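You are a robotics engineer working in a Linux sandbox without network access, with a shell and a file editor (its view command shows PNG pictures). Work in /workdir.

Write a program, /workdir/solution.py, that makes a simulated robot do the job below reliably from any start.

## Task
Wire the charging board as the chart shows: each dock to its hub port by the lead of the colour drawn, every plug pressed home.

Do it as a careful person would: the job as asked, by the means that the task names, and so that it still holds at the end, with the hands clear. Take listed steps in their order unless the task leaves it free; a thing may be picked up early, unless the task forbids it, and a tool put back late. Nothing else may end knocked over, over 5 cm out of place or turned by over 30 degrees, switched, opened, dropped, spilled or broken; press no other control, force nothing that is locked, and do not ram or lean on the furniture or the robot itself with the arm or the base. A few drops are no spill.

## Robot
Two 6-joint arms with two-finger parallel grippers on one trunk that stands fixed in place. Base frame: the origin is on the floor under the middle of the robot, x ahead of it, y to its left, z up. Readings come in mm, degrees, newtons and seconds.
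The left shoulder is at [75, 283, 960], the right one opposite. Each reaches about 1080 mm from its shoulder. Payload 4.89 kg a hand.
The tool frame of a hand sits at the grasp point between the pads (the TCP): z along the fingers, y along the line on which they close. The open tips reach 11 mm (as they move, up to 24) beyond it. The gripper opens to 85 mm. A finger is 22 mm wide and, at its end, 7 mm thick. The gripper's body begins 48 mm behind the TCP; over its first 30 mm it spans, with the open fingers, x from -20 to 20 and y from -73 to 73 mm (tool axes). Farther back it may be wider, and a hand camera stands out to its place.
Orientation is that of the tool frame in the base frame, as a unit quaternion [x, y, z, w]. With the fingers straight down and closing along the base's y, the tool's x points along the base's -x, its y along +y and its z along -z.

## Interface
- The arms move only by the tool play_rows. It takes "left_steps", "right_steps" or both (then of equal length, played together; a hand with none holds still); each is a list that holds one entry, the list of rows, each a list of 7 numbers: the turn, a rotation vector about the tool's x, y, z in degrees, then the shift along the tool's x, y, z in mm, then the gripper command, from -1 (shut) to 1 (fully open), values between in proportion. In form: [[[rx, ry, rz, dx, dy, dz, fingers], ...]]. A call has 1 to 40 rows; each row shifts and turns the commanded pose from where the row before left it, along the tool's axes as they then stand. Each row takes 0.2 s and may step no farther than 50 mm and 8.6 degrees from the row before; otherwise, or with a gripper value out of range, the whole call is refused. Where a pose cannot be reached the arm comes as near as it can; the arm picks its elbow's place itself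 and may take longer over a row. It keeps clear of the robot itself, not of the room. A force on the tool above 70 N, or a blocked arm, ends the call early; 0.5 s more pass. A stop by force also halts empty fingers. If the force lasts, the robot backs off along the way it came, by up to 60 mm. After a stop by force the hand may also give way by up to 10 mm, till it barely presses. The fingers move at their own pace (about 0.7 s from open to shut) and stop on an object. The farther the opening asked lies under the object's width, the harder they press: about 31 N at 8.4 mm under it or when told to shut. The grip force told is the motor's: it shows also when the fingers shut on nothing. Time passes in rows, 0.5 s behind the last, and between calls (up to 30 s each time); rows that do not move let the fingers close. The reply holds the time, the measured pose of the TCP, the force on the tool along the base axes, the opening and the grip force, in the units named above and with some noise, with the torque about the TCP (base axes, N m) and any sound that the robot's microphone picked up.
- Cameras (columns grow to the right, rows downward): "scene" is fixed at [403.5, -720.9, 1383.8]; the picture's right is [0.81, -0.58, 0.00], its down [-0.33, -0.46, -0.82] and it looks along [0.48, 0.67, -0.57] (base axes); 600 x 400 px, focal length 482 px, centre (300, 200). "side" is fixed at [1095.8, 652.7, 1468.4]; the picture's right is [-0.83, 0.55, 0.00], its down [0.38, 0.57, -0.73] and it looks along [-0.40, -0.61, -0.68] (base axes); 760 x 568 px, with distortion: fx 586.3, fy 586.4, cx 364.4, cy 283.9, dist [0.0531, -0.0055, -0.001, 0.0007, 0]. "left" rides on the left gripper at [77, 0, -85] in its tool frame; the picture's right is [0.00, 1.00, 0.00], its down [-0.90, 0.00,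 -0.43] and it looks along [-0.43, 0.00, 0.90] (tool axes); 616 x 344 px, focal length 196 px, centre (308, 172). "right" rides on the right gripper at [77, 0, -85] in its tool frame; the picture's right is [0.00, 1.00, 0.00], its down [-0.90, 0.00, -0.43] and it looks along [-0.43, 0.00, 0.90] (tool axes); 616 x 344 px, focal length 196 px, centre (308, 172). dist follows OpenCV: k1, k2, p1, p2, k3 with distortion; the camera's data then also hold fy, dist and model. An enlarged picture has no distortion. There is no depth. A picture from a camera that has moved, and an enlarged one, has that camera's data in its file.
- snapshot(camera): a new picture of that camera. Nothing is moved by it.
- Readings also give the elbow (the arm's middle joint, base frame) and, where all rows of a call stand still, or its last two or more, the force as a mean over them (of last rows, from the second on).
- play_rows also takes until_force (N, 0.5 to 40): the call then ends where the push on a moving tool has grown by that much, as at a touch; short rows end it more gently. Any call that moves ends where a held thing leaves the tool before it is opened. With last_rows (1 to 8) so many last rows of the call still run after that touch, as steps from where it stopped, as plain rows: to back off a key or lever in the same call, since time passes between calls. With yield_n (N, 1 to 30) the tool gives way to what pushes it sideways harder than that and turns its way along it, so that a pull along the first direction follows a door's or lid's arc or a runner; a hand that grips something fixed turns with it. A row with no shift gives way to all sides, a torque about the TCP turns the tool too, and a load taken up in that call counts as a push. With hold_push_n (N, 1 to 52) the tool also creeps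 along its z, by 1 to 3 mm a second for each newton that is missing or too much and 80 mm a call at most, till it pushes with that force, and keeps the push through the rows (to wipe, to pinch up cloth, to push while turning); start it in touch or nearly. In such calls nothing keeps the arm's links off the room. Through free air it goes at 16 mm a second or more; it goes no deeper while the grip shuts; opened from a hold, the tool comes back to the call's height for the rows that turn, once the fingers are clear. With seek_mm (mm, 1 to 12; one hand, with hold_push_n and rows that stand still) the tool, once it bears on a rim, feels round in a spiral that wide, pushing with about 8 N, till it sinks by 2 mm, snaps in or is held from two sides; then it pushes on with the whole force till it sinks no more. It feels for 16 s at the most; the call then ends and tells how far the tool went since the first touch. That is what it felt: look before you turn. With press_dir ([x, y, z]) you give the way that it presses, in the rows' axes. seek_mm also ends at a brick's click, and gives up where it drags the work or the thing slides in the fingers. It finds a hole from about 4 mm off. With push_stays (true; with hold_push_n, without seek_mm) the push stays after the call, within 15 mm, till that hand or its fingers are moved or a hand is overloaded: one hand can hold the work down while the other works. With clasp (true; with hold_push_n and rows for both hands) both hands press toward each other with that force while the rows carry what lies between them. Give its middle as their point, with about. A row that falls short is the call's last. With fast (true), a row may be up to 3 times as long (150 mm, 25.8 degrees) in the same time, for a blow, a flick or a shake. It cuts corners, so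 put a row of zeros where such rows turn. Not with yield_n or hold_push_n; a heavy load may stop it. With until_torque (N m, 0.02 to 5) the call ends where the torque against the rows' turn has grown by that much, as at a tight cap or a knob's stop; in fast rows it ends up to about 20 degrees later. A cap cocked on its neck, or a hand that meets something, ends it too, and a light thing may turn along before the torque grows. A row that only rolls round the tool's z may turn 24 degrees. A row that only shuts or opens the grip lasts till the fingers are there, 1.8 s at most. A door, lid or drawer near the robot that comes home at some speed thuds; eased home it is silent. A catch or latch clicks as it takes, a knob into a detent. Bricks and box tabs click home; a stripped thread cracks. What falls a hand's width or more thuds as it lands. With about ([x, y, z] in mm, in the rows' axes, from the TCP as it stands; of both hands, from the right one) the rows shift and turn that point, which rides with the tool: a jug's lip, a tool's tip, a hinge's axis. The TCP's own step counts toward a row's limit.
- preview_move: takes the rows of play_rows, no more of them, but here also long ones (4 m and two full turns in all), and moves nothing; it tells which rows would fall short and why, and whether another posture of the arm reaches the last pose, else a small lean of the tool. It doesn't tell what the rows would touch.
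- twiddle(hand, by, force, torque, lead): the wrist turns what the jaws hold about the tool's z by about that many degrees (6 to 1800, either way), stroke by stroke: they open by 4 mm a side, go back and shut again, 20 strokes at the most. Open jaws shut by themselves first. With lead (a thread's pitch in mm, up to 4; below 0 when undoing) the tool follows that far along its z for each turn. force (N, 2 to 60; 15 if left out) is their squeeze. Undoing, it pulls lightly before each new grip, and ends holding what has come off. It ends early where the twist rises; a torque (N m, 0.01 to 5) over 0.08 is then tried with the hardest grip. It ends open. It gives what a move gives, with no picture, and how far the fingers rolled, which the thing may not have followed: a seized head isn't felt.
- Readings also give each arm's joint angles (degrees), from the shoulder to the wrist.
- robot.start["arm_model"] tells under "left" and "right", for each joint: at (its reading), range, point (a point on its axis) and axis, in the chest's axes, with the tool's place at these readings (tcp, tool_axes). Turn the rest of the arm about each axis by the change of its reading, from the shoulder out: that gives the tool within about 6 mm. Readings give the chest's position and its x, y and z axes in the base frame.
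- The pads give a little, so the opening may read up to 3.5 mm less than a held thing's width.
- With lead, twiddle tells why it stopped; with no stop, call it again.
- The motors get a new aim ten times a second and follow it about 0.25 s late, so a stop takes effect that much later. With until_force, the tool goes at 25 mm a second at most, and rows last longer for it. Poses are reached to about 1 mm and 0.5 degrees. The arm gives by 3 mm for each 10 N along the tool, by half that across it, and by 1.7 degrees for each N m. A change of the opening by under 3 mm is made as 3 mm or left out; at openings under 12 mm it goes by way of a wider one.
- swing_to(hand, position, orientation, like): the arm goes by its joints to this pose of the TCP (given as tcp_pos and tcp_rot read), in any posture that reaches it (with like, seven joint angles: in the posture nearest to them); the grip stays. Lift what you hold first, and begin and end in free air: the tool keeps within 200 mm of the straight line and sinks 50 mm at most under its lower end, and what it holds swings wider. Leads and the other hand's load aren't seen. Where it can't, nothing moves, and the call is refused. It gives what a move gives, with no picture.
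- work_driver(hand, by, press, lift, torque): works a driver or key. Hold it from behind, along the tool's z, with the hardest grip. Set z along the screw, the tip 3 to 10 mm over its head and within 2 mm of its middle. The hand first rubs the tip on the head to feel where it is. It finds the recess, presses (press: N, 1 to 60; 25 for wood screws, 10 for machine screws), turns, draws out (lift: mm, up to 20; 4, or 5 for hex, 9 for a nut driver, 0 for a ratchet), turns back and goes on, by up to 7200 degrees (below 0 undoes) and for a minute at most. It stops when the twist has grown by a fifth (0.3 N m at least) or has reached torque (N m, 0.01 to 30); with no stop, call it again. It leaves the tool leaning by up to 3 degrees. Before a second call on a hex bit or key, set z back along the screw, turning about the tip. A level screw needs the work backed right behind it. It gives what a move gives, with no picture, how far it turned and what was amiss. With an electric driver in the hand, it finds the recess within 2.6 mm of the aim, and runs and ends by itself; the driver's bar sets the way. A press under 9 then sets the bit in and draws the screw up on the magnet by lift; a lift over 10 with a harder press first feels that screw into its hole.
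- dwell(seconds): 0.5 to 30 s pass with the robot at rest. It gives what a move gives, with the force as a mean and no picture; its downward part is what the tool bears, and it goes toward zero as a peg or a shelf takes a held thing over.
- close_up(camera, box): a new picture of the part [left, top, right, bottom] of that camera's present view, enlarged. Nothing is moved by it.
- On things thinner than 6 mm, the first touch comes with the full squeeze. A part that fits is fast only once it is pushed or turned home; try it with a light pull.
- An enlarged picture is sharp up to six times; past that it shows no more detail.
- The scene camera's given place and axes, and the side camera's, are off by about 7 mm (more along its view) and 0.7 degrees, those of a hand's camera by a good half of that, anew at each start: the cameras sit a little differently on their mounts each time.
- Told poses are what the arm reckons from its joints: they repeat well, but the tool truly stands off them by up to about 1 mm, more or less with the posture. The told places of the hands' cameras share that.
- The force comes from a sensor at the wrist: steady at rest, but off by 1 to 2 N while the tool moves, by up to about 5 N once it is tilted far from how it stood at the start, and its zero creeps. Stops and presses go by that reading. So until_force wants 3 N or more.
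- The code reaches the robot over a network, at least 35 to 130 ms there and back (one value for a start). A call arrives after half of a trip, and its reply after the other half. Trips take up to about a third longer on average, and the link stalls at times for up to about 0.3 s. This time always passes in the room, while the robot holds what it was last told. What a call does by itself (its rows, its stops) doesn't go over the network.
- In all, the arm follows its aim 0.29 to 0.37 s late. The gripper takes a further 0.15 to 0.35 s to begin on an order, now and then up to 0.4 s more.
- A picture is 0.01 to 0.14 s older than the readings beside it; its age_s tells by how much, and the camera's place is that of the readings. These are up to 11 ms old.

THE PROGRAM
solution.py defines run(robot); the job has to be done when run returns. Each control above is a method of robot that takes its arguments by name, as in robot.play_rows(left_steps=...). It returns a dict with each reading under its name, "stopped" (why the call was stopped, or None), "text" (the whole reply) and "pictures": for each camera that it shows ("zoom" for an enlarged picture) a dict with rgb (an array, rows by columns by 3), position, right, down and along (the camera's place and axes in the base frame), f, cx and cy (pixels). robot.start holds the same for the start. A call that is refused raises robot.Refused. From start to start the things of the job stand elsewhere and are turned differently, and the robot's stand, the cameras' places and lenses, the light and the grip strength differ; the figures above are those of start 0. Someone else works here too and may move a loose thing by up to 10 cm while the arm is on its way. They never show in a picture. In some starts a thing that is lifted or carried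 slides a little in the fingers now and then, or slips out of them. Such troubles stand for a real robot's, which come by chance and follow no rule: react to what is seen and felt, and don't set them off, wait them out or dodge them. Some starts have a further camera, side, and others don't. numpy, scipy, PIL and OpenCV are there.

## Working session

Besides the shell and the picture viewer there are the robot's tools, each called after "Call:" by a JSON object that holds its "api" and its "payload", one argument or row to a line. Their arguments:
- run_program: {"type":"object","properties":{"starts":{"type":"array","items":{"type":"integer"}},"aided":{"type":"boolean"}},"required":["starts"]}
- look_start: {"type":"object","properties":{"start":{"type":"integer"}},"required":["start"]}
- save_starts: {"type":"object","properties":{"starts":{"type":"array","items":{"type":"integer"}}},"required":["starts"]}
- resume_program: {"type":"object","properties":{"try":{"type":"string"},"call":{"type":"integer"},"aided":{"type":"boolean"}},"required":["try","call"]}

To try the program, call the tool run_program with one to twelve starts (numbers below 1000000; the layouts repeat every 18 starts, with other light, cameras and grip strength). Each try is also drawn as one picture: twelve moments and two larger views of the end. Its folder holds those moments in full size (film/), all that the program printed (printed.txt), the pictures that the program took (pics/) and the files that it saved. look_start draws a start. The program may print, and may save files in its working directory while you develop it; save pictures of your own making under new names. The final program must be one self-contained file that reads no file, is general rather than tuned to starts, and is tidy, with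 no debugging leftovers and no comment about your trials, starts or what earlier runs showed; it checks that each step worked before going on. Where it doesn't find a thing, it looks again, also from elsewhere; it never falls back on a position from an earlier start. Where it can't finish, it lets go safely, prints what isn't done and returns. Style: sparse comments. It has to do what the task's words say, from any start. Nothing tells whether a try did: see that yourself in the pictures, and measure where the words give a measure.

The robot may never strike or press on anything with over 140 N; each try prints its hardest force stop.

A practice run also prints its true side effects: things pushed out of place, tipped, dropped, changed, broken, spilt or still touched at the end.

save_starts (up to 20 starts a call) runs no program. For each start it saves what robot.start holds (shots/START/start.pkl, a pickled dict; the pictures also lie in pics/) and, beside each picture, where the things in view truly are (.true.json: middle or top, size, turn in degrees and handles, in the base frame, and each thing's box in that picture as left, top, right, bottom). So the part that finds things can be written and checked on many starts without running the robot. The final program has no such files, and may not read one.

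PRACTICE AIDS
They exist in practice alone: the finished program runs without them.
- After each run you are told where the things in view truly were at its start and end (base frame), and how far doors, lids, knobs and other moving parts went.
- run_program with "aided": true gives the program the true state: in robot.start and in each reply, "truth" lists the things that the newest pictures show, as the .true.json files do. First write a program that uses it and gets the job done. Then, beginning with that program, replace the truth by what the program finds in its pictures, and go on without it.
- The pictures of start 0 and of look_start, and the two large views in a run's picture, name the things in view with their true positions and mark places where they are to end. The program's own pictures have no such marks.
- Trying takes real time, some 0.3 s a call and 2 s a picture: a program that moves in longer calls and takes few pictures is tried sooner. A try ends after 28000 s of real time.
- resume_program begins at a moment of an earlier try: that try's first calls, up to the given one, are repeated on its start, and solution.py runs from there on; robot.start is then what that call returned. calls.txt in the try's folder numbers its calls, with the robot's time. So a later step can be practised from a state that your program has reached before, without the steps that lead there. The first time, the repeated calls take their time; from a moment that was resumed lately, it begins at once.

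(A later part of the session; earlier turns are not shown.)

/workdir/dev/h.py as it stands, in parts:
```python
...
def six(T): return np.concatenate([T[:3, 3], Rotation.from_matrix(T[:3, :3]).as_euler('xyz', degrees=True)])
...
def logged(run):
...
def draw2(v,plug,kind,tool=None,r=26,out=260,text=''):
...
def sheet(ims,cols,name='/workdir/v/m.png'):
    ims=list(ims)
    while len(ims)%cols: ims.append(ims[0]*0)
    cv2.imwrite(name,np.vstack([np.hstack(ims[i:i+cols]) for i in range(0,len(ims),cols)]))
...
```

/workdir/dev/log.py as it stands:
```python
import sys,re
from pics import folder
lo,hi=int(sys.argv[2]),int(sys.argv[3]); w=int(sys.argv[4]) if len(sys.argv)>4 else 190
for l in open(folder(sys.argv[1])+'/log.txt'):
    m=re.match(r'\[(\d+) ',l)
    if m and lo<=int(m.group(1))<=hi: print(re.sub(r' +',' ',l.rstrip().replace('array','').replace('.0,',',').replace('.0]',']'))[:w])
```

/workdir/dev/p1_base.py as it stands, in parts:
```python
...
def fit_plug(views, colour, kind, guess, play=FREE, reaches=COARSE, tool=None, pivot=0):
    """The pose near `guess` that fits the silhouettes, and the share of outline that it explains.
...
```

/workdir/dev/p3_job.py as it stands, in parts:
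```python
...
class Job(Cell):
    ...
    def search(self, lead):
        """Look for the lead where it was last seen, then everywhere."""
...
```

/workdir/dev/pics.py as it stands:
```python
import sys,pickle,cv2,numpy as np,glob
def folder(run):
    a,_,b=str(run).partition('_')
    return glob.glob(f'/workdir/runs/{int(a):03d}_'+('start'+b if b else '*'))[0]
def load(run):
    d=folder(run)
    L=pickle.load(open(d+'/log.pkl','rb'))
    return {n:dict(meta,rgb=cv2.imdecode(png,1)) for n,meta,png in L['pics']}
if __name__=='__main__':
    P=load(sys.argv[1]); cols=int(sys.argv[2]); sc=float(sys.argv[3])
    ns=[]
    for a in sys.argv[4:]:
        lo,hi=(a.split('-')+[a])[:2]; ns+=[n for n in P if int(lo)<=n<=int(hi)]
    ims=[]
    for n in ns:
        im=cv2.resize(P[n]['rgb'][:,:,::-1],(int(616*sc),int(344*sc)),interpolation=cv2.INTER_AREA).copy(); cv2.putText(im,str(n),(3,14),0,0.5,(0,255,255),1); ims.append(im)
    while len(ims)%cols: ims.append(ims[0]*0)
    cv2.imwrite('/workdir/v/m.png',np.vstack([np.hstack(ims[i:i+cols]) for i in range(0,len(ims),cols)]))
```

```bash
cd /workdir; python dev/log.py 48_380 62 95 200 | cut -c1-200 | grep -v socket; echo -----; python dev/log.py 48_380 203 230 200 | cut -c1-200| grep -v socket; echo ----;  python dev/log.py 48_381 224 251 200 | cut -c1-200| grep -v socket
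```

```text
[62 157s] push 24 True nudge 0 tool [795.8 40.2 811.5] err [0. 0.17 0. ] F [0.9, -0.8, -2.2] tip [ 1.38 0.07 -9.35]
[63 159s] push 28 True nudge 0 tool [797. 40.1 810.3] err [1.2 0.07 0. ] F [1.3, -0.8, 0.8] tip [ 3.11 -0.07 -10.25]
[65 162s] == plug_in left blue
[65 162s] stance left cost 0 yaw 0 watch [68. 50. -0.]
[68 167s] fit 2 blue 17 moved [ 1.09 -0.3 0.14 -0. 0.64 0.01] score 0.31 cov 1.00 [711.54 -46.24 817.59] tilt 0.5 []
[68 167s] left open 16.7 30.9 grip [ 4.82 -0.83 18.27] slant 35.4 over -3.8 fit 00
[68 167s] fit 1 blue 17 moved [ 0.63 -0.28 0.65 -0. -0.39 0.02] score 0.80 cov 1.00
[68 167s] left open 16.7 30.9 grip [ 5.72 -0.55 18.42] slant 35.8 over -4.4 fit 11
[71 171s] push 11 True nudge [-0.41 0.38 0. ] tool [706.2 -44.3 821.4] err [-1.4 -2.49 0. ] F [1.2, 0.2, -0.2] tip [-0.63 -0.26 -1.79]
[71 171s] == seek left blue
[72 180s] sought 3 tip [-6.89 2.69 -2.52]
[73 182s] push 22 True nudge 0 tool [701.6 -40.7 819.9] err [1.4 0.3 0. ] F [0.4, -2.3, 0.7] tip [-5.31 3.05 -3.3 ]
[74 184s] push 24 True nudge 0 tool [701.7 -39.9 820. ] err [1.5 1.1 0. ] F [1, 0, -0.3] tip [-5.14 4.09 -3.19]
[75 184s] fit 1 blue 17 moved [-4.53 -2.21 0.3 2.42 1.21 6.18] score 0.61 cov 0.95
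[75 184s] proud blue [ 0. -84. 0.] [4.6 6.16]
[78 186s] fit 2 blue 17 moved [-0.72 -0.03 -0.34 0. -4.63 -0.1 ] score 0.31 cov 1.00 [714.05 -43.25 819.23] tilt 4.7 []
[78 186s] left open 16.7 30.5 grip [ 5.72 -0.55 18.42] slant 35.8 over -4.4 fit 00
[78 186s] fit 1 blue 17 moved [-0.54 0.01 -0.46 0.01 0.09 -0.09] score 0.88 cov 1.00
[78 186s] left open 16.7 30.5 grip [ 5.03 -0.56 18.25] slant 35.7 over -3.8 fit 11
[81 190s] push 11 True nudge [0.17 0.31 0. ] tool [706.3 -43.6 820.1] err [0.5 1.93 0. ] F [1.1, 0, -0.7] tip [ 0.21 0.57 -2.51]
[82 192s] push 22 True nudge 0 tool [706.4 -43.6 820. ] err [0.6 1.93 0. ] F [1.2, 0.3, 0.1] tip [ 0.31 0.56 -2.61]
[83 193s] push 24 True nudge 0 tool [706.4 -43.7 819.8] err [0.6 1.83 0. ] F [1.4, -0.5, 0.4] tip [-0.01 0.46 -2.87]
[84 193s] fit 1 blue 17 moved [-6.51 -0.41 -0.04 0.28 -0.16 0.33] score 0.89 cov 1.00
[84 193s] proud blue [ 0. -84. 0.] [6.51 0.33]
[87 195s] fit 2 blue 17 moved [-0.83 -0.01 -0.07 0. -4.65 -0.09] score 0.26 cov 1.00 [713.35 -43.12 819.18] tilt 4.6 []
[87 195s] left open 16.7 30.9 grip [ 5.03 -0.56 18.25] slant 35.7 over -3.8 fit 00
[87 195s] fit 1 blue 17 moved [-0.55 0.01 -0.41 0. 0.1 -0.06] score 0.89 cov 1.00
[87 195s] left open 16.7 30.9 grip [ 4.37 -0.57 18.04] slant 35.6 over -3.3 fit 11
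[90 199s] push 11 True nudge [ 0.14 -0.03 0. ] tool [705.9 -43.9 819.6] err [1.06 1.56 0. ] F [0.5, 0.2, 0.8] tip [ 0.01 0.35 -2.5 ]
[91 201s] push 22 True nudge 0 tool [705.9 -44.1 819.6] err [1.06 1.36 0. ] F [1.4, 0.3, 0.6] tip [ 0.1 0.14 -2.48]
[92 202s] push 24 True nudge 0 tool [705.8 -44.3 819.6] err [0.96 1.16 0. ] F [1.2, 0.4, 0.4] tip [ 0. -0.07 -2.48]
[93 202s] fit 1 blue 17 moved [-6.21 -0.06 -0.05 0.06 -0.2 -0.4 ] score 0.94 cov 1.00
[93 202s] proud blue [ 0. -84. 0.] [6.21 0.4 ]
[94 204s] !! setback the blue plug needs a new grip
[94 204s] == unplug blue
[94 204s] stance right cost 0 yaw 0 watch [-80. 50. 0.]
-----
[204 514s] push 11 True nudge [ 0.03 -0.32 -0. ] tool [814.9 -57.7 819.7] err [ 0.75 -2.83 0. ] F [-3.9, -3.7, 1.7] tip [ 0.36 -2.16 -2.08]
[204 514s] == seek right orange
[205 531s] sought 3 tip [ 0.38 -1.19 -3.56]
[206 533s] push 22 True nudge 0 tool [813.3 -58. 816.8] err [ 0.4 -0.2 0. ] F [-7.1, -1.8, 3.9] tip [ 0.68 -1.15 -4.35]
[207 534s] push 24 True nudge 0 tool [813.4 -57.8 816.8] err [0.5 0. 0. ] F [-8, -3.1, 4.6] tip [ 0.65 -1.27 -4.51]
[208 534s] fit 1 orange 10 moved [-4.42 0.31 -0.03 -0. -0.11 -1.15] score 0.88 cov 0.99
[208 534s] proud orange [101. -80. 0.] [4.42 1.15]
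[211 536s] fit 2 orange 10 moved [-0.61 0.22 0.47 0. -2.09 -0.03] score 0.43 cov 0.79 [816.26 -39.07 819.44] tilt 2.3 []
[211 536s] right open 11.1 30.6 grip [-1.89 0.03 21.84] slant 41.3 over -1.9 fit 11
[214 540s] push 11 True nudge [-0.01 0.24 0. ] tool [815.1 -57.8 818.6] err [ 2.13 -1.15 0. ] F [-2.1, -3.8, 2.3] tip [ 0.82 -2.45 -2.12]
[214 540s] == seek right orange
[215 552s] felt stopped in row 2 (right hand): it sank and bears again, or is held from two sides; the commanded pose is now the measured one
[215 552s] sought 4 tip [ 0.57 -2.29 -2.97]
[216 554s] push 22 True nudge 0 tool [814.8 -59.6 816.7] err [ 0.3 -0.1 0. ] F [-4, 0, 4.9] tip [ 0.73 -2.18 -3.07]
[217 556s] push 24 True nudge 0 tool [814.7 -59.8 816.6] err [ 0.2 -0.3 0. ] F [-3.6, 0.3, 4.3] tip [ 0.69 -2.23 -3.09]
[218 556s] fit 1 orange 10 moved [-5.08 0.37 -0.05 0.01 -0.23 -1.3 ] score 0.87 cov 1.00
[218 556s] proud orange [101. -80. 0.] [5.09 1.3 ]
[221 557s] fit 2 orange 10 moved [-0.1 0. -0.23 0. -1.81 -0.01] score 0.38 cov 0.84 [815.2 -39.02 818.67] tilt 1.8 []
[221 557s] right open 11.1 30.6 grip [-2.12 0.03 21.91] slant 43.1 over -1.5 fit 11
[224 561s] push 11 True nudge [-0.46 -0.31 0. ] tool [815. -59. 818.7] err [ 1.55 -2.33 0. ] F [-1.9, -5.9, 2.1] tip [ 0.59 -2.56 -1.24]
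[224 561s] == seek right orange
[225 578s] sought 5 tip [ 0.6 -2.82 -3.78]
[226 580s] push 22 True nudge 0 tool [815.8 -60.9 815.4] err [ 0.1 -0.1 0. ] F [-2.5, -0.4, 3.8] tip [ 0.63 -2.86 -3.74]
[227 582s] push 24 True nudge 0 tool [815.7 -60.9 815.3] err [ 0. -0.1 0. ] F [-2.8, 0, 4.7] tip [ 0.63 -2.75 -3.79]
[228 582s] fit 1 orange 10 moved [-4.75 0.52 -0.03 -0.02 -0.13 -1.9 ] score 0.86 cov 0.99
[228 582s] proud orange [101. -80. 0.] [4.76 1.9 ]
[229 583s] !! setback the orange plug needs a new grip
[229 583s] == let_hang right orange
----
[225 562s] fit 2 red 8 moved [ 0.84 -0.3 0.5 0. 0.44 0.03] score 0.25 cov 1.00 [817.31 201.32 815.15] tilt 0.4 []
[225 562s] left open 8.4 24.1 grip [-5.56 0.29 23.53] slant 35.9 over -0.9 fit 00
[225 562s] fit 1 red 8 moved [ 0.63 -0.35 0.57 -0. 0.33 0.03] score 0.77 cov 1.00
[225 562s] left open 8.4 24.1 grip [-4.73 0.64 23.7 ] slant 35.6 over -1.6 fit 11
[228 566s] push 11 True nudge [-0.43 -0.39 0. ] tool [815.2 217.9 815. ] err [0.85 0.61 0. ] F [0.2, 0.4, 4.3] tip [ 0.03 -0.06 -3.8 ]
[229 568s] push 22 True nudge 0 tool [815.4 218. 814.9] err [1.05 0.71 0. ] F [0.1, 0, 6.4] tip [ 0.22 -0.16 -3.79]
[230 570s] push 24 True nudge 0 tool [815.6 218.1 814.9] err [1.25 0.81 0. ] F [0.5, -0.5, 6.5] tip [ 0.41 0.04 -3.85]
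[231 570s] fit 1 red 8 moved [-2.76 -0.43 -0.03 -0.04 -0.12 1.76] score 0.86 cov 1.00
[231 570s] proud red [101. 160. 0.] [2.77 1.76]
[234 571s] fit 2 red 8 moved [-0.02 -0.5 0.21 0. 0.26 0.06] score 0.25 cov 1.00 [816.75 201.28 816.5 ] tilt 0.5 []
[234 571s] left open 8.4 24.0 grip [-4.73 0.64 23.7 ] slant 35.6 over -1.6 fit 00
[234 571s] fit 1 red 8 moved [ 0.04 -0.46 0.09 0. 0.06 0.04] score 0.82 cov 1.00
[234 571s] left open 8.4 24.0 grip [-4.64 1.09 23.68] slant 35.6 over -1.6 fit 11
[237 575s] push 11 True nudge [-0.39 -0.23 0. ] tool [815. 218.4 814.9] err [1.22 0.84 0. ] F [0.6, 0.6, 3.9] tip [ 0.5 0.47 -3.91]
[238 577s] push 22 True nudge 0 tool [815.2 218.6 814.8] err [1.42 1.04 0. ] F [-0.1, 0.2, 5.7] tip [ 0.58 0.56 -3.96]
[239 579s] push 24 True nudge 0 tool [815.3 218.6 814.8] err [1.52 1.04 0. ] F [-0.1, -0.2, 6.6] tip [ 0.58 0.67 -4.02]
[240 579s] fit 1 red 8 moved [-2.95 -0.29 -0.02 0.01 -0.11 1.18] score 0.88 cov 1.00
[240 579s] proud red [101. 160. 0.] [2.96 1.18]
[243 580s] fit 2 red 8 moved [-0.12 -0.11 0.16 0. 0.07 0.02] score 0.25 cov 1.00 [817.15 201.44 816.73] tilt 0.1 []
[243 580s] left open 8.4 23.4 grip [-4.64 1.09 23.68] slant 35.6 over -1.6 fit 00
[243 580s] fit 1 red 8 moved [-0.04 -0.1 0.02 0. -0. 0.01] score 0.87 cov 1.00
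[243 580s] left open 8.4 23.4 grip [-4.65 1.19 23.63] slant 35.6 over -1.6 fit 11
[246 584s] push 11 True nudge [-0.4 -0.48 0. ] tool [814.7 218.4 814.9] err [0.87 1.56 0. ] F [1.6, 0, 3.7] tip [ 0.08 0.49 -3.87]
[247 586s] push 22 True nudge 0 tool [814.9 218.6 814.8] err [1.07 1.76 0. ] F [0.6, -0.1, 6.3] tip [ 0.28 0.69 -3.97]
[248 588s] push 24 True nudge 0 tool [815. 218.7 814.8] err [1.17 1.86 0. ] F [0.4, -0.4, 5.8] tip [ 0.37 0.77 -3.97]
[249 588s] fit 1 red 8 moved [-2.76 -0.02 -0.03 0.03 -0.14 0.02] score 0.89 cov 1.00
[249 588s] proud red [101. 160. 0.] [2.76 0.02]
[250 590s] !! setback the red plug needs a new grip
[250 590s] == let_hang left red
[251 609s] INJECTED slide left [-2.94 -2.79 1.04]
```

```bash
cd /workdir; python dev/pics.py 48_380 4 0.5 66-93 199-219; cp v/m.png v/m1.png; python dev/pics.py 48_381 4 0.5 212-240; cp v/m.png v/m2.png; python dev/log.py 48_380 40 62 200 | cut -c1-200; python dev/log.py 48_380 186 204 200 | cut -c1-200;  python dev/log.py 48_381 205 225 200 | cut -c1-200
```

```text
[40 86s] fit 1 blue 13 moved [ 0.12 0.27 0. 0. 0. -0.02] score 0.90 cov 1.00
[40 86s] right open 12.7 30.8 grip [-4.87 -0.27 26.37] slant 34.9 over -3.9 fit 11
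[40 86s] INJECTED slide right [ 0.65 0.75 -2.42]
[42 94s] hoisted [ 68.97 -439.72 376.06] [-100.05 -110.13 0.2 ]
[42 94s] == take_hanging right blue
[47 111s] find_plugs [(17, ([691.96, 5.42, 985.66]), 159, ([-1. , 0.05]), 0.85, 0.98)] []
[47 111s] options [(9, 17, 0, [-111, 35, -3]), (39, 17, 0.5, [-111, 35, -1]), (69, 17, 1, [-111, 35, 0])]
[50 116s] fit 1 blue 17 moved [-0.03 1. -2.27 -3.26 0.08 0.4 ] score 0.97 cov 1.00
[52 120s] shut 17.3
[53 120s] fit 1 blue 17 moved [ 0. 0.83 -0.24 -0.02 0.06 0.1 ] score 0.86 cov 1.00
[53 120s] left open 17.3 31.2 grip [ 4.82 -0.83 18.27] slant 35.4 over -3.8 fit 11
[53 120s] == plug_in right blue
[54 135s] stance right cost 0 yaw 0 watch [-80. 50. 0.]
[56 148s] socket [101. 0. 0.] off [1.13 0.28 0. ] score 0.99
[57 148s] socket [101. 0. 0.] off [-0.09 -0.9 0. ] score 0.99
[57 148s] fit 2 blue 13 moved [ 0.38 -0.34 -0.06 -0. 0.06 0.01] score 0.82 cov 1.00 [814.57 40.84 816.3 ] tilt 0.5 []
[57 148s] right open 12.7 30.8 grip [-3.7 0.07 26.81] slant 37.2 over -4.3 fit 11
[60 152s] push 11 True nudge [-0.39 0.55 0. ] tool [795.5 40.6 818.2] err [-0.3 0.57 0. ] F [0.9, -0.9, -1.6] tip [ 0.22 0.29 -3.12]
[61 155s] ~ heard: snap
[61 155s] push 22 True nudge 0 tool [796.2 40.5 813.4] err [0.4 0.47 0. ] F [1.1, -1.2, 0] tip [ 1.16 0.41 -7.79]
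[62 157s] push 24 True nudge 0 tool [795.8 40.2 811.5] err [0. 0.17 0. ] F [0.9, -0.8, -2.2] tip [ 1.38 0.07 -9.35]
[189 472s] find_plugs [] []
[191 474s] find_plugs [(11, ([706.88, -8.92, 986.82]), -118, ([-0.99, 0.09]), 0.74, 1.0)] []
[191 474s] find_plugs [] []
[191 474s] options [(24, 10, 0, [62, 30, -4]), (46, 11, 0, [-28, 39, -5]), (54, 10, 0.5, [62, 32, -2]), (76, 11, 0.5, [-28, 37, -3])]
[194 478s] fit 1 orange 10 moved [-0.04 -0.94 -3.7 -1.43 0.08 -0.5 ] score 0.69 cov 0.98
[196 481s] shut 11.1
[197 481s] fit 1 orange 10 moved [-0.26 -0.45 -9.05 -0.02 0.33 -0.07] score 1.00 cov 0.96
[197 481s] right open 11.1 31.2 grip [-3.72 0.45 24.11] slant 34.6 over -3.7 fit 11
[197 481s] == plug_in right orange
[198 496s] stance right cost 15 yaw 90 watch [10. 50. 0.]
[200 510s] socket [101. -80. 0.] off [0.11 0.28 0. ] score 0.98
[201 510s] socket [101. -80. 0.] off [-1.54 -0.48 0. ] score 0.98
[201 510s] fit 2 orange 10 moved [-0.18 0.2 2.38 0. -4.61 -0.06] score 0.51 cov 0.98 [815.08 -43.39 820.38] tilt 4.5 []
[201 510s] right open 11.1 30.7 grip [-1.87 0.25 22.61] slant 39.2 over -2.8 fit 11
[204 514s] push 11 True nudge [ 0.03 -0.32 -0. ] tool [814.9 -57.7 819.7] err [ 0.75 -2.83 0. ] F [-3.9, -3.7, 1.7] tip [ 0.36 -2.16 -2.08]
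[204 514s] == seek right orange
[206 493s] push 4 True nudge [-1.39 -0.34 0. ] tool [ 599.2 -203.3 762.6] err [1.49 0.69 0. ] F [0.5, -1.9, 1.2]
[207 495s] shut 16.8
[208 495s] fit 1 red 17 moved [ 0.07 -0.24 -0. 0. 0. 0.02] score 0.92 cov 1.00
[208 495s] right open 16.8 23.6 grip [-5.13 0.24 25.19] slant 35.1 over -3.7 fit 11
[210 503s] hoisted [ 23.39 -439.74 375.18] [ -89.65 -109.86 -0.35]
[210 503s] == take_hanging right red
[215 519s] find_plugs [(13, ([704.85, 10.43, 981.42]), -176, ([-1. , -0.01]), 0.75, 1.0)] []
[215 519s] options [(18, 8, 0, [4, 35, 5]), (48, 8, 0.5, [4, 35, 3]), (50, 13, 0, [-86, 30, 0]), (78, 8, 1, [4, 35, 0])]
[218 524s] fit 1 red 8 moved [ -0.21 1.16 -10.26 -5.89 -0.57 1.18] score 0.97 cov 1.00
[220 527s] shut 8.4
[221 527s] fit 1 red 8 moved [ -0.34 -0.29 -12.12 0. -0.97 0.05] score 0.95 cov 1.00
[221 527s] left open 8.4 24.0 grip [-5.56 0.29 23.53] slant 35.9 over -0.9 fit 11
[221 527s] == plug_in left red
[222 542s] stance left cost 10 yaw -90 watch [-10. 50. -0.]
[224 562s] socket [101. 160. 0.] off [ 0.09 -0.67 0. ] score 0.96
[225 562s] socket [101. 160. 0.] off [1.26 0.12 0. ] score 0.95
[225 562s] fit 2 red 8 moved [ 0.84 -0.3 0.5 0. 0.44 0.03] score 0.25 cov 1.00 [817.31 201.32 815.15] tilt 0.4 []
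[225 562s] left open 8.4 24.1 grip [-5.56 0.29 23.53] slant 35.9 over -0.9 fit 00
[225 562s] fit 1 red 8 moved [ 0.63 -0.35 0.57 -0. 0.33 0.03] score 0.77 cov 1.00
[225 562s] left open 8.4 24.1 grip [-4.73 0.64 23.7 ] slant 35.6 over -1.6 fit 11
```

View /workdir/v/m1.png

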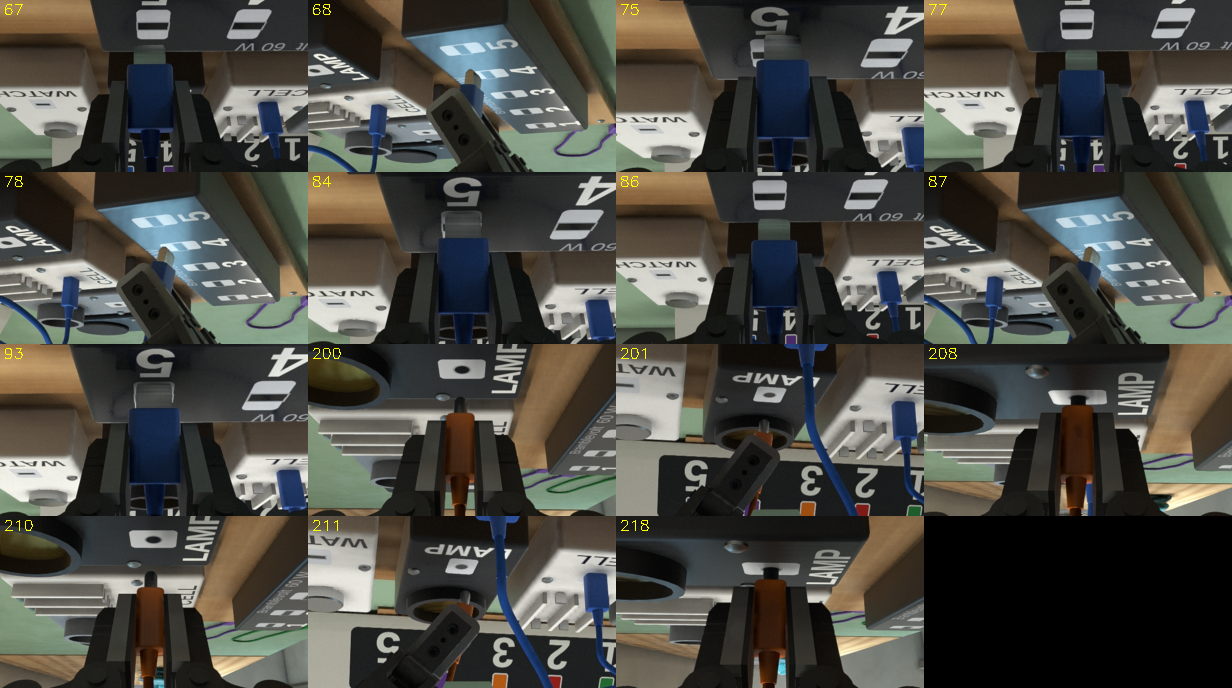

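View /workdir/v/m2.png

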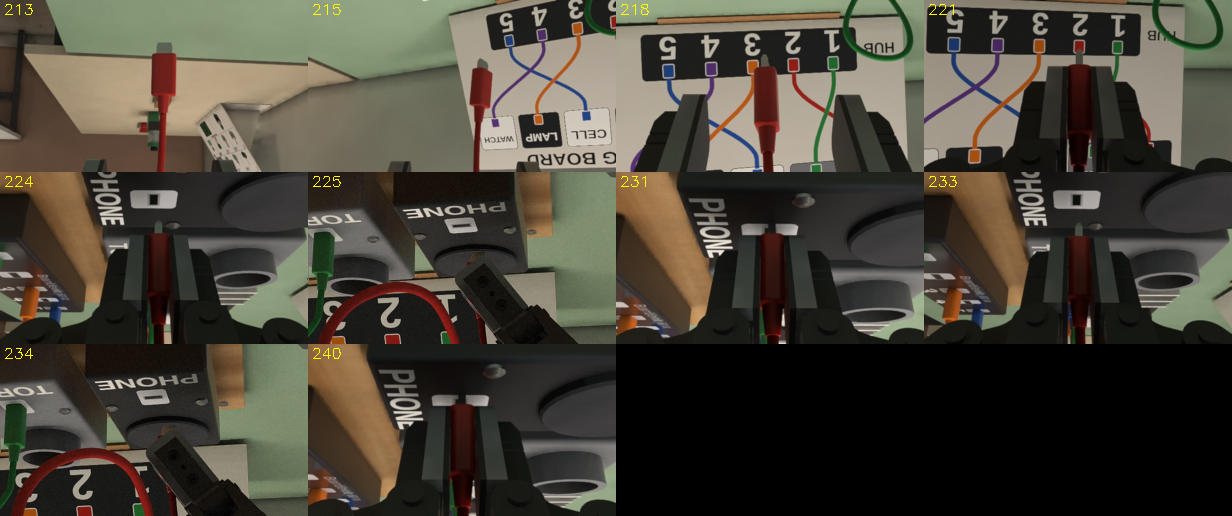

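```bash
cd /workdir; cat > dev/t67.py <<'EOF'
import re,glob,sys,numpy as np
rows=[]
for f in sorted(sum([glob.glob(f'/workdir/runs/0{r}_*/log.txt') for r in sys.argv[1:]],[])):
    L=open(f).read().split('\n')
    for i,l in enumerate(L):
        if ' options ' in l:
            fits=[]
            for m in L[i+1:i+7]:
                if '==' in m: break
                g=re.search(r'fit 1 (\w+) (\d+) moved \[(.*?)\] score (\S+)',m)
                if g: fits.append((np.array(g[3].split(),float),float(g[4])))
            nxt=next((m for m in L[i+1:i+60] if 'fit 2' in m),'')
            g=re.search(r'fit 2 (\w+) (\d+) moved \[(.*?)\] score (\S+)',nxt)
            if len(fits)==2: rows.append((f.split('/')[-2],l.split()[0],fits[0][0][1],fits[0][0][2],fits[1][0][1],fits[1][0][2]))
A=np.array([r[2:] for r in rows]); print(len(A)); print(np.percentile(np.abs(A),[50,80,90,95,99],axis=0).round(1))
for r in rows:
    if max(np.abs(r[2:]))>5: print(r)
S=[float(m) for f in sum([glob.glob(f'/workdir/runs/0{r}_*/log.txt') for r in sys.argv[1:]],[]) for m in re.findall(r'fit 2 .*?score (\S+)',open(f).read())]
print(len(S),np.percentile(S,[1,3,5,10,25,50]), np.mean(np.array(S)<0.35))
EOF
python dev/t67.py 43 47 48; cat dev/h.py | head -40; sed -n 330,507p dev/p1_base.py
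```

```text
214
[[0.4 0.6 0.4 0.5]
 [1.3 1.8 0.7 1.3]
 [2.  2.9 0.9 2.1]
 [2.5 3.7 1.1 4.3]
 [4.  7.6 1.3 8.9]]
('043_start314', '[236', np.float64(0.34), np.float64(-0.43), np.float64(0.5), np.float64(-5.12))
('043_start321', '[316', np.float64(-2.14), np.float64(-5.92), np.float64(-0.49), np.float64(-0.1))
('043_start321', '[377', np.float64(7.62), np.float64(-7.85), np.float64(0.16), np.float64(7.09))
('043_start338', '[138', np.float64(-0.23), np.float64(5.87), np.float64(0.33), np.float64(1.67))
('047_start369', '[248', np.float64(-3.55), np.float64(-0.15), np.float64(0.14), np.float64(-8.14))
('047_start375', '[97', np.float64(3.82), np.float64(-3.02), np.float64(0.64), np.float64(-9.01))
('048_start378', '[512', np.float64(1.5), np.float64(-15.99), np.float64(0.16), np.float64(0.02))
('048_start380', '[191', np.float64(-0.94), np.float64(-3.7), np.float64(-0.45), np.float64(-9.05))
('048_start381', '[215', np.float64(1.16), np.float64(-10.26), np.float64(-0.29), np.float64(-12.12))
('048_start388', '[293', np.float64(-0.15), np.float64(-0.12), np.float64(-0.34), np.float64(-5.01))
('048_start388', '[404', np.float64(0.05), np.float64(-0.51), np.float64(0.08), np.float64(-7.78))
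('048_start390', '[278', np.float64(-6.91), np.float64(-1.42), np.float64(-0.23), np.float64(0.23))
374 [0.    0.    0.193 0.323 0.64  0.76 ] 0.10962566844919786
import sys,pickle,time
sys.path.insert(0,'/workdir/dev')
from pics import load,folder
exec(open('/workdir/dev/p1_base.py').read()+open('/workdir/dev/p2_cell.py').read()+open('/workdir/dev/p3_job.py').read())
np.set_printoptions(precision=2,suppress=True,linewidth=150)
def six(T): return np.concatenate([T[:3, 3], Rotation.from_matrix(T[:3, :3]).as_euler('xyz', degrees=True)])
def draw(v,plug,kind,r=30,out=400):
    c=v.project(plug[:3,3]); k=out/(2*r*v.scale(plug[:3,3]))
    M=np.array([[k,0,out/2-k*c[0]],[0,k,out/2-k*c[1]]])
    im=cv2.warpAffine((v.rgb*255).astype(np.uint8),M,(out,out),flags=cv2.INTER_CUBIC)
    pts,_=outline(v,plug,kind)
    for p in v.project(pts): cv2.circle(im,tuple(int(x) for x in np.round(M@[*p,1])),1,(255,255,0),-1)
    return im[:,:,::-1]
def fixes(run):
    import glob,re
    t=open(folder(run)+'/log.txt').read(); F={};B={}
    for m in re.finditer(r'calib (\w+) \[(.*?)\] \[(.*?)\]',t):
        for D,g in((B,2),(F,3)):
            x=np.array(m.group(g).split(),float); D[m.group(1)]=pose(Rotation.from_euler('xyz',x[3:],degrees=True).as_matrix(),x[:3])
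    return F,B
def logged(run):
    import glob
    L=pickle.load(open(folder(run)+'/log.pkl','rb')); P=load(run)
    for f in L['fits']:
        vs=[]
        for (n,T),g in zip(f['views'],f.get('gains',[1,1])):
            v=View(P[n],np.eye(4),g); v.pose=T; v.n=n; vs.append(v)
        f['views']=vs; f['kind']=Kind(*f['kind'])
    return L['fits']
def draw2(v,plug,kind,tool=None,r=26,out=260,text=''):
    c=v.project(plug[:3,3]); k=out/(2*r*v.scale(plug[:3,3]))
    M=np.array([[k,0,out/2-k*c[0]],[0,k,out/2-k*c[1]]])
    im=cv2.warpAffine((v.rgb**0.7*255).astype(np.uint8),M,(out,out),flags=cv2.INTER_CUBIC)
    pts,_=outline(v,plug,kind)
    keep=clear_of_fingers(pts,v.eye,tool,kind.width) if tool is not None and len(pts) else np.ones(len(pts),bool)
    for p,g in zip(v.project(pts),keep): cv2.circle(im,tuple(int(x) for x in np.round(M@[*p,1])),1 if g else 0,(255,255,0) if g else (0,255,255),-1)
    cv2.putText(im,text,(2,12),0,0.42,(255,255,255),1)
    return im[:,:,::-1]
def sheet(ims,cols,name='/workdir/v/m.png'):
    ims=list(ims)
    """Points along the plug's coloured silhouette, with their outward normals in the picture."""
    hulls = []
    for part in plug_parts(kind):
        points = place(plug, part)
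        pixels = view.project(points)
        order = cv2.convexHull(pixels.astype(np.float32), returnPoints=False)[:, 0]
        edges = np.roll(pixels[order], -1, 0) - pixels[order]
        lengths = norm(edges, axis=1) + 1e-9
        hulls.append((points[order], pixels[order], edges[:, ::-1] * [1, -1] / lengths[:, None], lengths))
    scale = view.scale(plug[:3, 3])
    all_points, all_normals = [], []
    for index, (points, _, normals, lengths) in enumerate(hulls[:2]):
        ends = np.cumsum(lengths)
        along = np.linspace(0, ends[-1], (90, 30)[index], endpoint=False)
        edge = np.searchsorted(ends, along, side="right")
        share = (1 - (ends[edge] - along) / lengths[edge])[:, None]
        spots = points[edge] * (1 - share) + np.roll(points, -1, 0)[edge] * share
        keep = view.sees(spots, 2)
        for _, corners, sides, _ in hulls[:index] + hulls[index + 1:]:
            keep &= (view.project(spots) @ sides.T - (corners * sides).sum(1)).max(1) > 0.8 * scale
        all_points.append(spots[keep])
        all_normals.append(normals[edge][keep])
    return np.vstack(all_points), np.vstack(all_normals)


def edge_offsets(view, colour, points, normals, reach, scale):
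    """How far outward of each outline point the colour ends, in millimetres."""
    steps = np.linspace(-reach, reach, 21)
    pixels = view.project(points)[:, None] + normals[:, None] * (steps * scale)[:, None]
    return (2 * sample(view.masks[colour], pixels).mean(1) - 1) * reach


FREE = (30, 30, 30, 40, 40, 40)
COARSE = (4, 4, 4, 3, 3, 2, 2, 1.5, 1.5, 1, 1, 1)
FINE = (2, 1.5, 1, 1, 0.8, 0.8)
WIDE = (7, 7, 5, *COARSE, 0.8, 0.8)
SMALL_STEPS = [twist(0.1 * row) for row in np.eye(6)]


def clear_of_fingers(points, eye, tool, width):
    """Which points have no finger in front of them nor, mirroring their colour, right behind them."""
    sights = (eye - points) / norm(eye - points, axis=1)[:, None]
    x, y, z = place(inv(tool), points + sights * np.arange(-4, 30, 1.0)[:, None, None]).T
    out = np.abs(y) - width / 2
    return ~((np.abs(x) < 11.7) & (z < TIP + 0.5) & (out > -1.2) & (out < np.minimum(7.5 + TIP - z, 13))).any(1)


def fit_plug(views, colour, kind, guess, play=FREE, reaches=COARSE, tool=None, pivot=0):
    """The pose near `guess` that fits the silhouettes, and the share of outline that it explains.

    `play` tells how far it may shift and turn about a point `pivot` ahead of its middle.
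    """
    ahead, back = shift(pivot * X), shift(-pivot * X)
    plug, score = guess, 0.0
    play = np.append(play, 0.4)  # the last unknown is how far the colour bleeds
    for reach in reaches:
        moved = np.concatenate([(inv(guess @ ahead) @ plug @ ahead)[:3, 3], rotvec(guess, plug), [0]])
        rows, errors, shares = [np.diag(1 / play)], [-moved / play], []
        for view in views:
            points, normals = outline(view, plug, kind)
            scale = view.scale(plug[:3, 3])
            if len(points):
                inside = (view.project(points) - normals * scale)[None]
                keep = (sample(view.clutter, inside) - sample(view.masks[colour], inside))[0] < 0.5
                if tool is not None:
                    fingers = tool @ shift((inv(tool) @ plug)[1, 3] * Y)
                    keep &= clear_of_fingers(points, view.eye, fingers, kind.width)
                points, normals = points[keep], normals[keep]
            if len(points) < 8:
                return guess, 0.0
            local = place(inv(plug @ ahead), points)
            offsets = edge_offsets(view, colour, points, normals, reach, scale)
            start = view.project(points)
            slopes = [((view.project(place(plug @ ahead @ step, local)) - start) * normals).sum(1) / (0.1 * scale)
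                      for step in SMALL_STEPS]
            weights = (0.8 / reach) / np.hypot(1, 3 * offsets / reach) * (np.abs(offsets) < 0.97 * reach)
            rows.append(np.column_stack([*slopes, np.ones(len(points))]) * weights[:, None])
            errors.append(offsets * weights)
            misfit = np.abs(offsets - np.clip(np.median(offsets), -0.3, 0.3))
            shares.append(np.clip(1.25 - misfit / 0.5, 0, 1).sum() / max(len(points), 80 if tool is None else 15))
        step = np.linalg.lstsq(np.vstack(rows), np.concatenate(errors), rcond=None)[0]
        plug = plug @ ahead @ twist(step[:6]) @ back
        score = np.mean(shares) if tool is None else min(shares)
    return plug, score


def refit(views, colour, kind, guess, play, tool=None, pivot=0):
    """Fit near the guess, or farther off where that explains clearly more."""
    near = fit_plug(views, colour, kind, guess, play, WIDE, tool, pivot)
    if near[1] > 0.7:
        return near
    far = fit_plug(views, colour, kind, guess, 4 * np.array(play), WIDE, tool, pivot)
    return far if far[1] > near[1] + 0.15 else near


def coverage(view, colour, kind, plug):
    """The share of the plug's body that shows its colour, not counting what other leads hide."""
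    pixels = view.project(place(plug, grid((kind.length / 2 - 1, kind.width / 2 - 1.5), 1)))
    own = sample(view.masks[colour], pixels)
    hidden = sample(view.clutter, pixels) - own
    return own.mean() / max(1 - hidden.mean(), 0.5)


def facing(views, colour, kind, plug):
    """Toward 1 where the colour goes on behind the body, toward -1 where it goes on in front."""
    ahead = np.outer(kind.length / 2 + np.arange(2, 7), X)
    return np.mean([sign * sample(view.masks[colour], view.project(place(plug, -sign * ahead))[None]).mean()
                    for view in views for sign in (1, -1)]) * 2


Blob = namedtuple("Blob", "pixel heading girth")


def thick_blobs(view, colour, scale):
    """Patches of the colour too thick to be cord; `scale` is one number or one for each pixel."""
    depth = (cv2.distanceTransform(view.masks[colour].astype(np.uint8), cv2.DIST_L2, 5) - 0.3) / scale
    count, labels = cv2.connectedComponents((depth > 3.0).astype(np.uint8))
    blobs = []
    for label in range(1, count):
        rows, columns = np.nonzero(labels == label)
        girth = depth[rows, columns].max()
        if len(rows) > 5 and 3.6 < girth < 16:
            pixels = np.column_stack([columns, rows])
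            middle = pixels.mean(0)
            blobs.append(Blob(middle, np.linalg.svd(pixels - middle, full_matrices=False)[2][0], girth))
    return sorted(blobs, key=lambda blob: -blob.girth)


def free_stretches(view, colour, centre):
    """Level frames along the cord, where it has room for a finger on either side."""
    stretches = []
    for yaw in range(0, 180, 12):
        plane = shift(centre) @ turn(Z, yaw)
        own, every = (view.flat(mask, plane, (140, 140), 1) for mask in (view.masks[colour], view.clutter))
        lone = cv2.boxFilter(every, -1, (41, 29), normalize=False) < 29 * (CORD.width + 1.5)
        straight = cv2.blur(own, (1, 23)) > 0.95
        stretches += [plane @ shift([i - 140, j - 140, 0]) for i, j in np.argwhere(lone & straight)[::15]]
    return stretches


def meet(sights):
    """The point nearest to the rays through (view, pixel) pairs, and by how much they miss it."""
    rays = [(view.eye, unit(view.ray(pixel))) for view, pixel in sights]
    across = [np.eye(3) - np.outer(ray, ray) for _, ray in rays]
    point = np.linalg.solve(sum(across), sum(a @ eye for a, (eye, _) in zip(across, rays)))
    return point, max(norm(a @ (point - eye)) for a, (eye, _) in zip(across, rays))


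def parallax(a, b, point):
    return np.degrees(np.arccos(np.clip(unit(a - point) @ unit(b - point), -1, 1)))


Seen = namedtuple("Seen", "kind pose score")


def find_plugs(views, colour, kinds, near, within):
    """Plugs of the colour that two views show near a point; no patch of colour counts twice."""
    found = []
    blobs = [thick_blobs(view, colour, view.scale(near))[:4] for view in views]
    for pair in itertools.product(*blobs):
        point, miss = meet([(view, blob.pixel) for view, blob in zip(views, pair)])
        if miss > 4 or norm(point - near) > within:
            continue
        planes = [unit(np.cross(view.ray(blob.pixel), view.pose[:3, :2] @ blob.heading))
                  for view, blob in zip(views, pair)]
        sight = unit(sum(unit(view.eye - point) for view in views))
        axis = np.linalg.svd(np.vstack(planes + [0.15 * sight]))[2][2]
        face = Z if abs(axis[2]) < 0.7 else sight
        fits = []
        for kind, sign, roll in itertools.product(kinds, (1, -1), (0, 60, 120)):
            guess = frame(sign * axis, np.cross(face, sign * axis), point) @ turn(X, roll)
            fits.append(Seen(kind, *fit_plug(views, colour, kind, guess)))
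        best = max(fits, key=lambda seen: seen.score + 0.1 * seen.pose[2, 2] ** 2
                   + 0.15 * facing(views, colour, seen.kind, seen.pose))
        best = Seen(best.kind, *fit_plug(views, colour, best.kind, best.pose, reaches=FINE))
        if best.score > 0.55 and facing(views, colour, best.kind, best.pose) > 0:
            found.append((best, set(map(id, pair))))
    return [seen for seen, pair in found if not any(rival.score > seen.score and pair & used for rival, used in found)]
```

```bash
cd /workdir; cat > dev/t68.py <<'EOF'
exec(open('/workdir/dev/h.py').read())
import glob
ims=[];seen=set()
for f in sorted(sum([glob.glob(f'/workdir/runs/0{r}_*/log.pkl') for r in sys.argv[1:]],[])):
    d=f.split('/')[-2]; run=d[1:3]+'_'+d.split('start')[1]
    L=pickle.load(open(f,'rb'))
    if not any(len(x['views'])==2 and x['out'][1]<0.35 for x in L['fits']): continue
    last=-99
    for x in logged(run):
        if len(x['views'])==2 and x['out'][1]<0.35:
            if x['n']-last<20: last=x['n']; continue
            last=x['n']
            sc=[fit_plug([v],x['colour'],x['kind'],x['out'][0],(.01,)*6,(0.8,),x['tool'])[1] for v in x['views']]
            print(run,x['n'],x['colour'],x['kind'].width,'score %.2f'%x['out'][1],np.round(sc,2),six(inv(x['guess'])@x['out'][0]))
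            ims.append(draw2(x['views'][1],x['out'][0],x['kind'],x['tool'],r=22,out=220,text=f"{run} {x['n']} {x['out'][1]:.2f}"))
sheet(ims,7)
EOF
python dev/t68.py 43 47 48
```

```text
43_314 198 red 8 score 0.24 [0.96 0.2 ] [ 1.25 -1.   -0.87  0.01  0.7   0.34]
43_315 50 green 11 score 0.00 [0.58 0.56] [ 0.  0.  0. -0.  0. -0.]
43_315 100 blue 13 score 0.00 [0.46 0.  ] [-0.  0.  0.  0.  0.  0.]
43_317 99 blue 8 score 0.21 [0.82 0.25] [-0.31  1.1  -0.31 -0.02  0.73  0.22]
43_317 211 red 8 score 0.32 [0.72 0.37] [ 0.17  0.99 -0.29  0.   -1.12 -0.1 ]
43_321 196 blue 8 score 0.18 [0.82 0.14] [-0.19 -0.38 -0.25 -0.    0.87  0.08]
43_321 252 red 13 score 0.00 [0.28 0.  ] [ 0.  0.  0. -0.  0. -0.]
43_332 199 red 8 score 0.32 [0.93 0.29] [ 0.35  0.77  0.36  0.   -2.2  -0.05]
43_350 50 blue 13 score 0.00 [0.55 0.23] [0. 0. 0. 0. 0. 0.]
47_368 109 orange 17 score 0.00 [0.55 0.  ] [ 0.  0.  0. -0.  0. -0.]
47_368 218 red 8 score 0.00 [0.75 0.  ] [ 0. -0.  0. -0.  0.  0.]
47_369 50 blue 13 score 0.00 [0.3 0.3] [ 0.  0.  0. -0.  0. -0.]
47_370 50 blue 13 score 0.00 [0.41 0.  ] [ 0. -0.  0.  0.  0.  0.]
47_371 214 red 8 score 0.27 [0.91 0.25] [-0.52  0.61 -0.07 -0.01  3.99  0.02]
47_372 106 orange 11 score 0.00 [0.98 0.  ] [ 0.  0.  0. -0.  0. -0.]
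47_374 100 orange 11 score 0.00 [0.8 0. ] [0. 0. 0. 0. 0. 0.]
47_376 60 blue 17 score 0.27 [0.86 0.26] [ 0.24  1.09  0.98 -0.01  0.5  -0.11]
47_376 169 green 17 score 0.34 [0.76 0.27] [ 0.69  0.15 -0.48 -0.01  2.34 -0.01]
48_378 68 blue 17 score 0.28 [0.81 0.27] [ 0.27 -2.21 -0.37  0.    2.85  0.09]
48_378 107 orange 11 score 0.00 [0.25 0.  ] [ 0. -0.  0.  0.  0. -0.]
48_378 258 red 13 score 0.00 [0.32 0.  ] [ 0.  0.  0. -0.  0. -0.]
48_380 68 blue 17 score 0.31 [0.78 0.31] [ 1.09 -0.3   0.14 -0.    0.64  0.01]
48_380 160 blue 17 score 0.30 [0.89 0.3 ] [ 1.86 -1.04 -1.34  0.01  2.33 -0.14]
48_380 371 red 8 score 0.20 [0.97 0.2 ] [ 1.33  0.85 -0.34 -0.01 -2.79  0.11]
48_381 225 red 8 score 0.25 [0.84 0.25] [ 0.84 -0.3   0.5   0.    0.44  0.03]
48_381 316 purple 8 score 0.27 [0.92 0.26] [-0.1  -0.1   0.2   0.   -1.4  -0.03]
48_382 50 blue 13 score 0.34 [0.93 0.35] [-0.34 -0.6   0.1   0.   -2.45  0.06]
48_383 117 orange 11 score 0.22 [0.94 0.22] [ 0.1   0.39  0.02  0.    0.14 -0.08]
48_383 176 green 17 score 0.00 [0.48 0.  ] [-0.  0.  0. -0.  0.  0.]
48_383 224 red 8 score 0.22 [0.88 0.22] [ 0.44  0.66  1.42 -0.    1.64 -0.11]
48_388 414 blue 13 score 0.00 [0.18 0.  ] [ 0.  0. -0. -0.  0. -0.]
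48_390 313 purple 17 score 0.17 [0.8  0.16] [ 0.38 -0.14  0.86  0.   -0.92  0.05]
```

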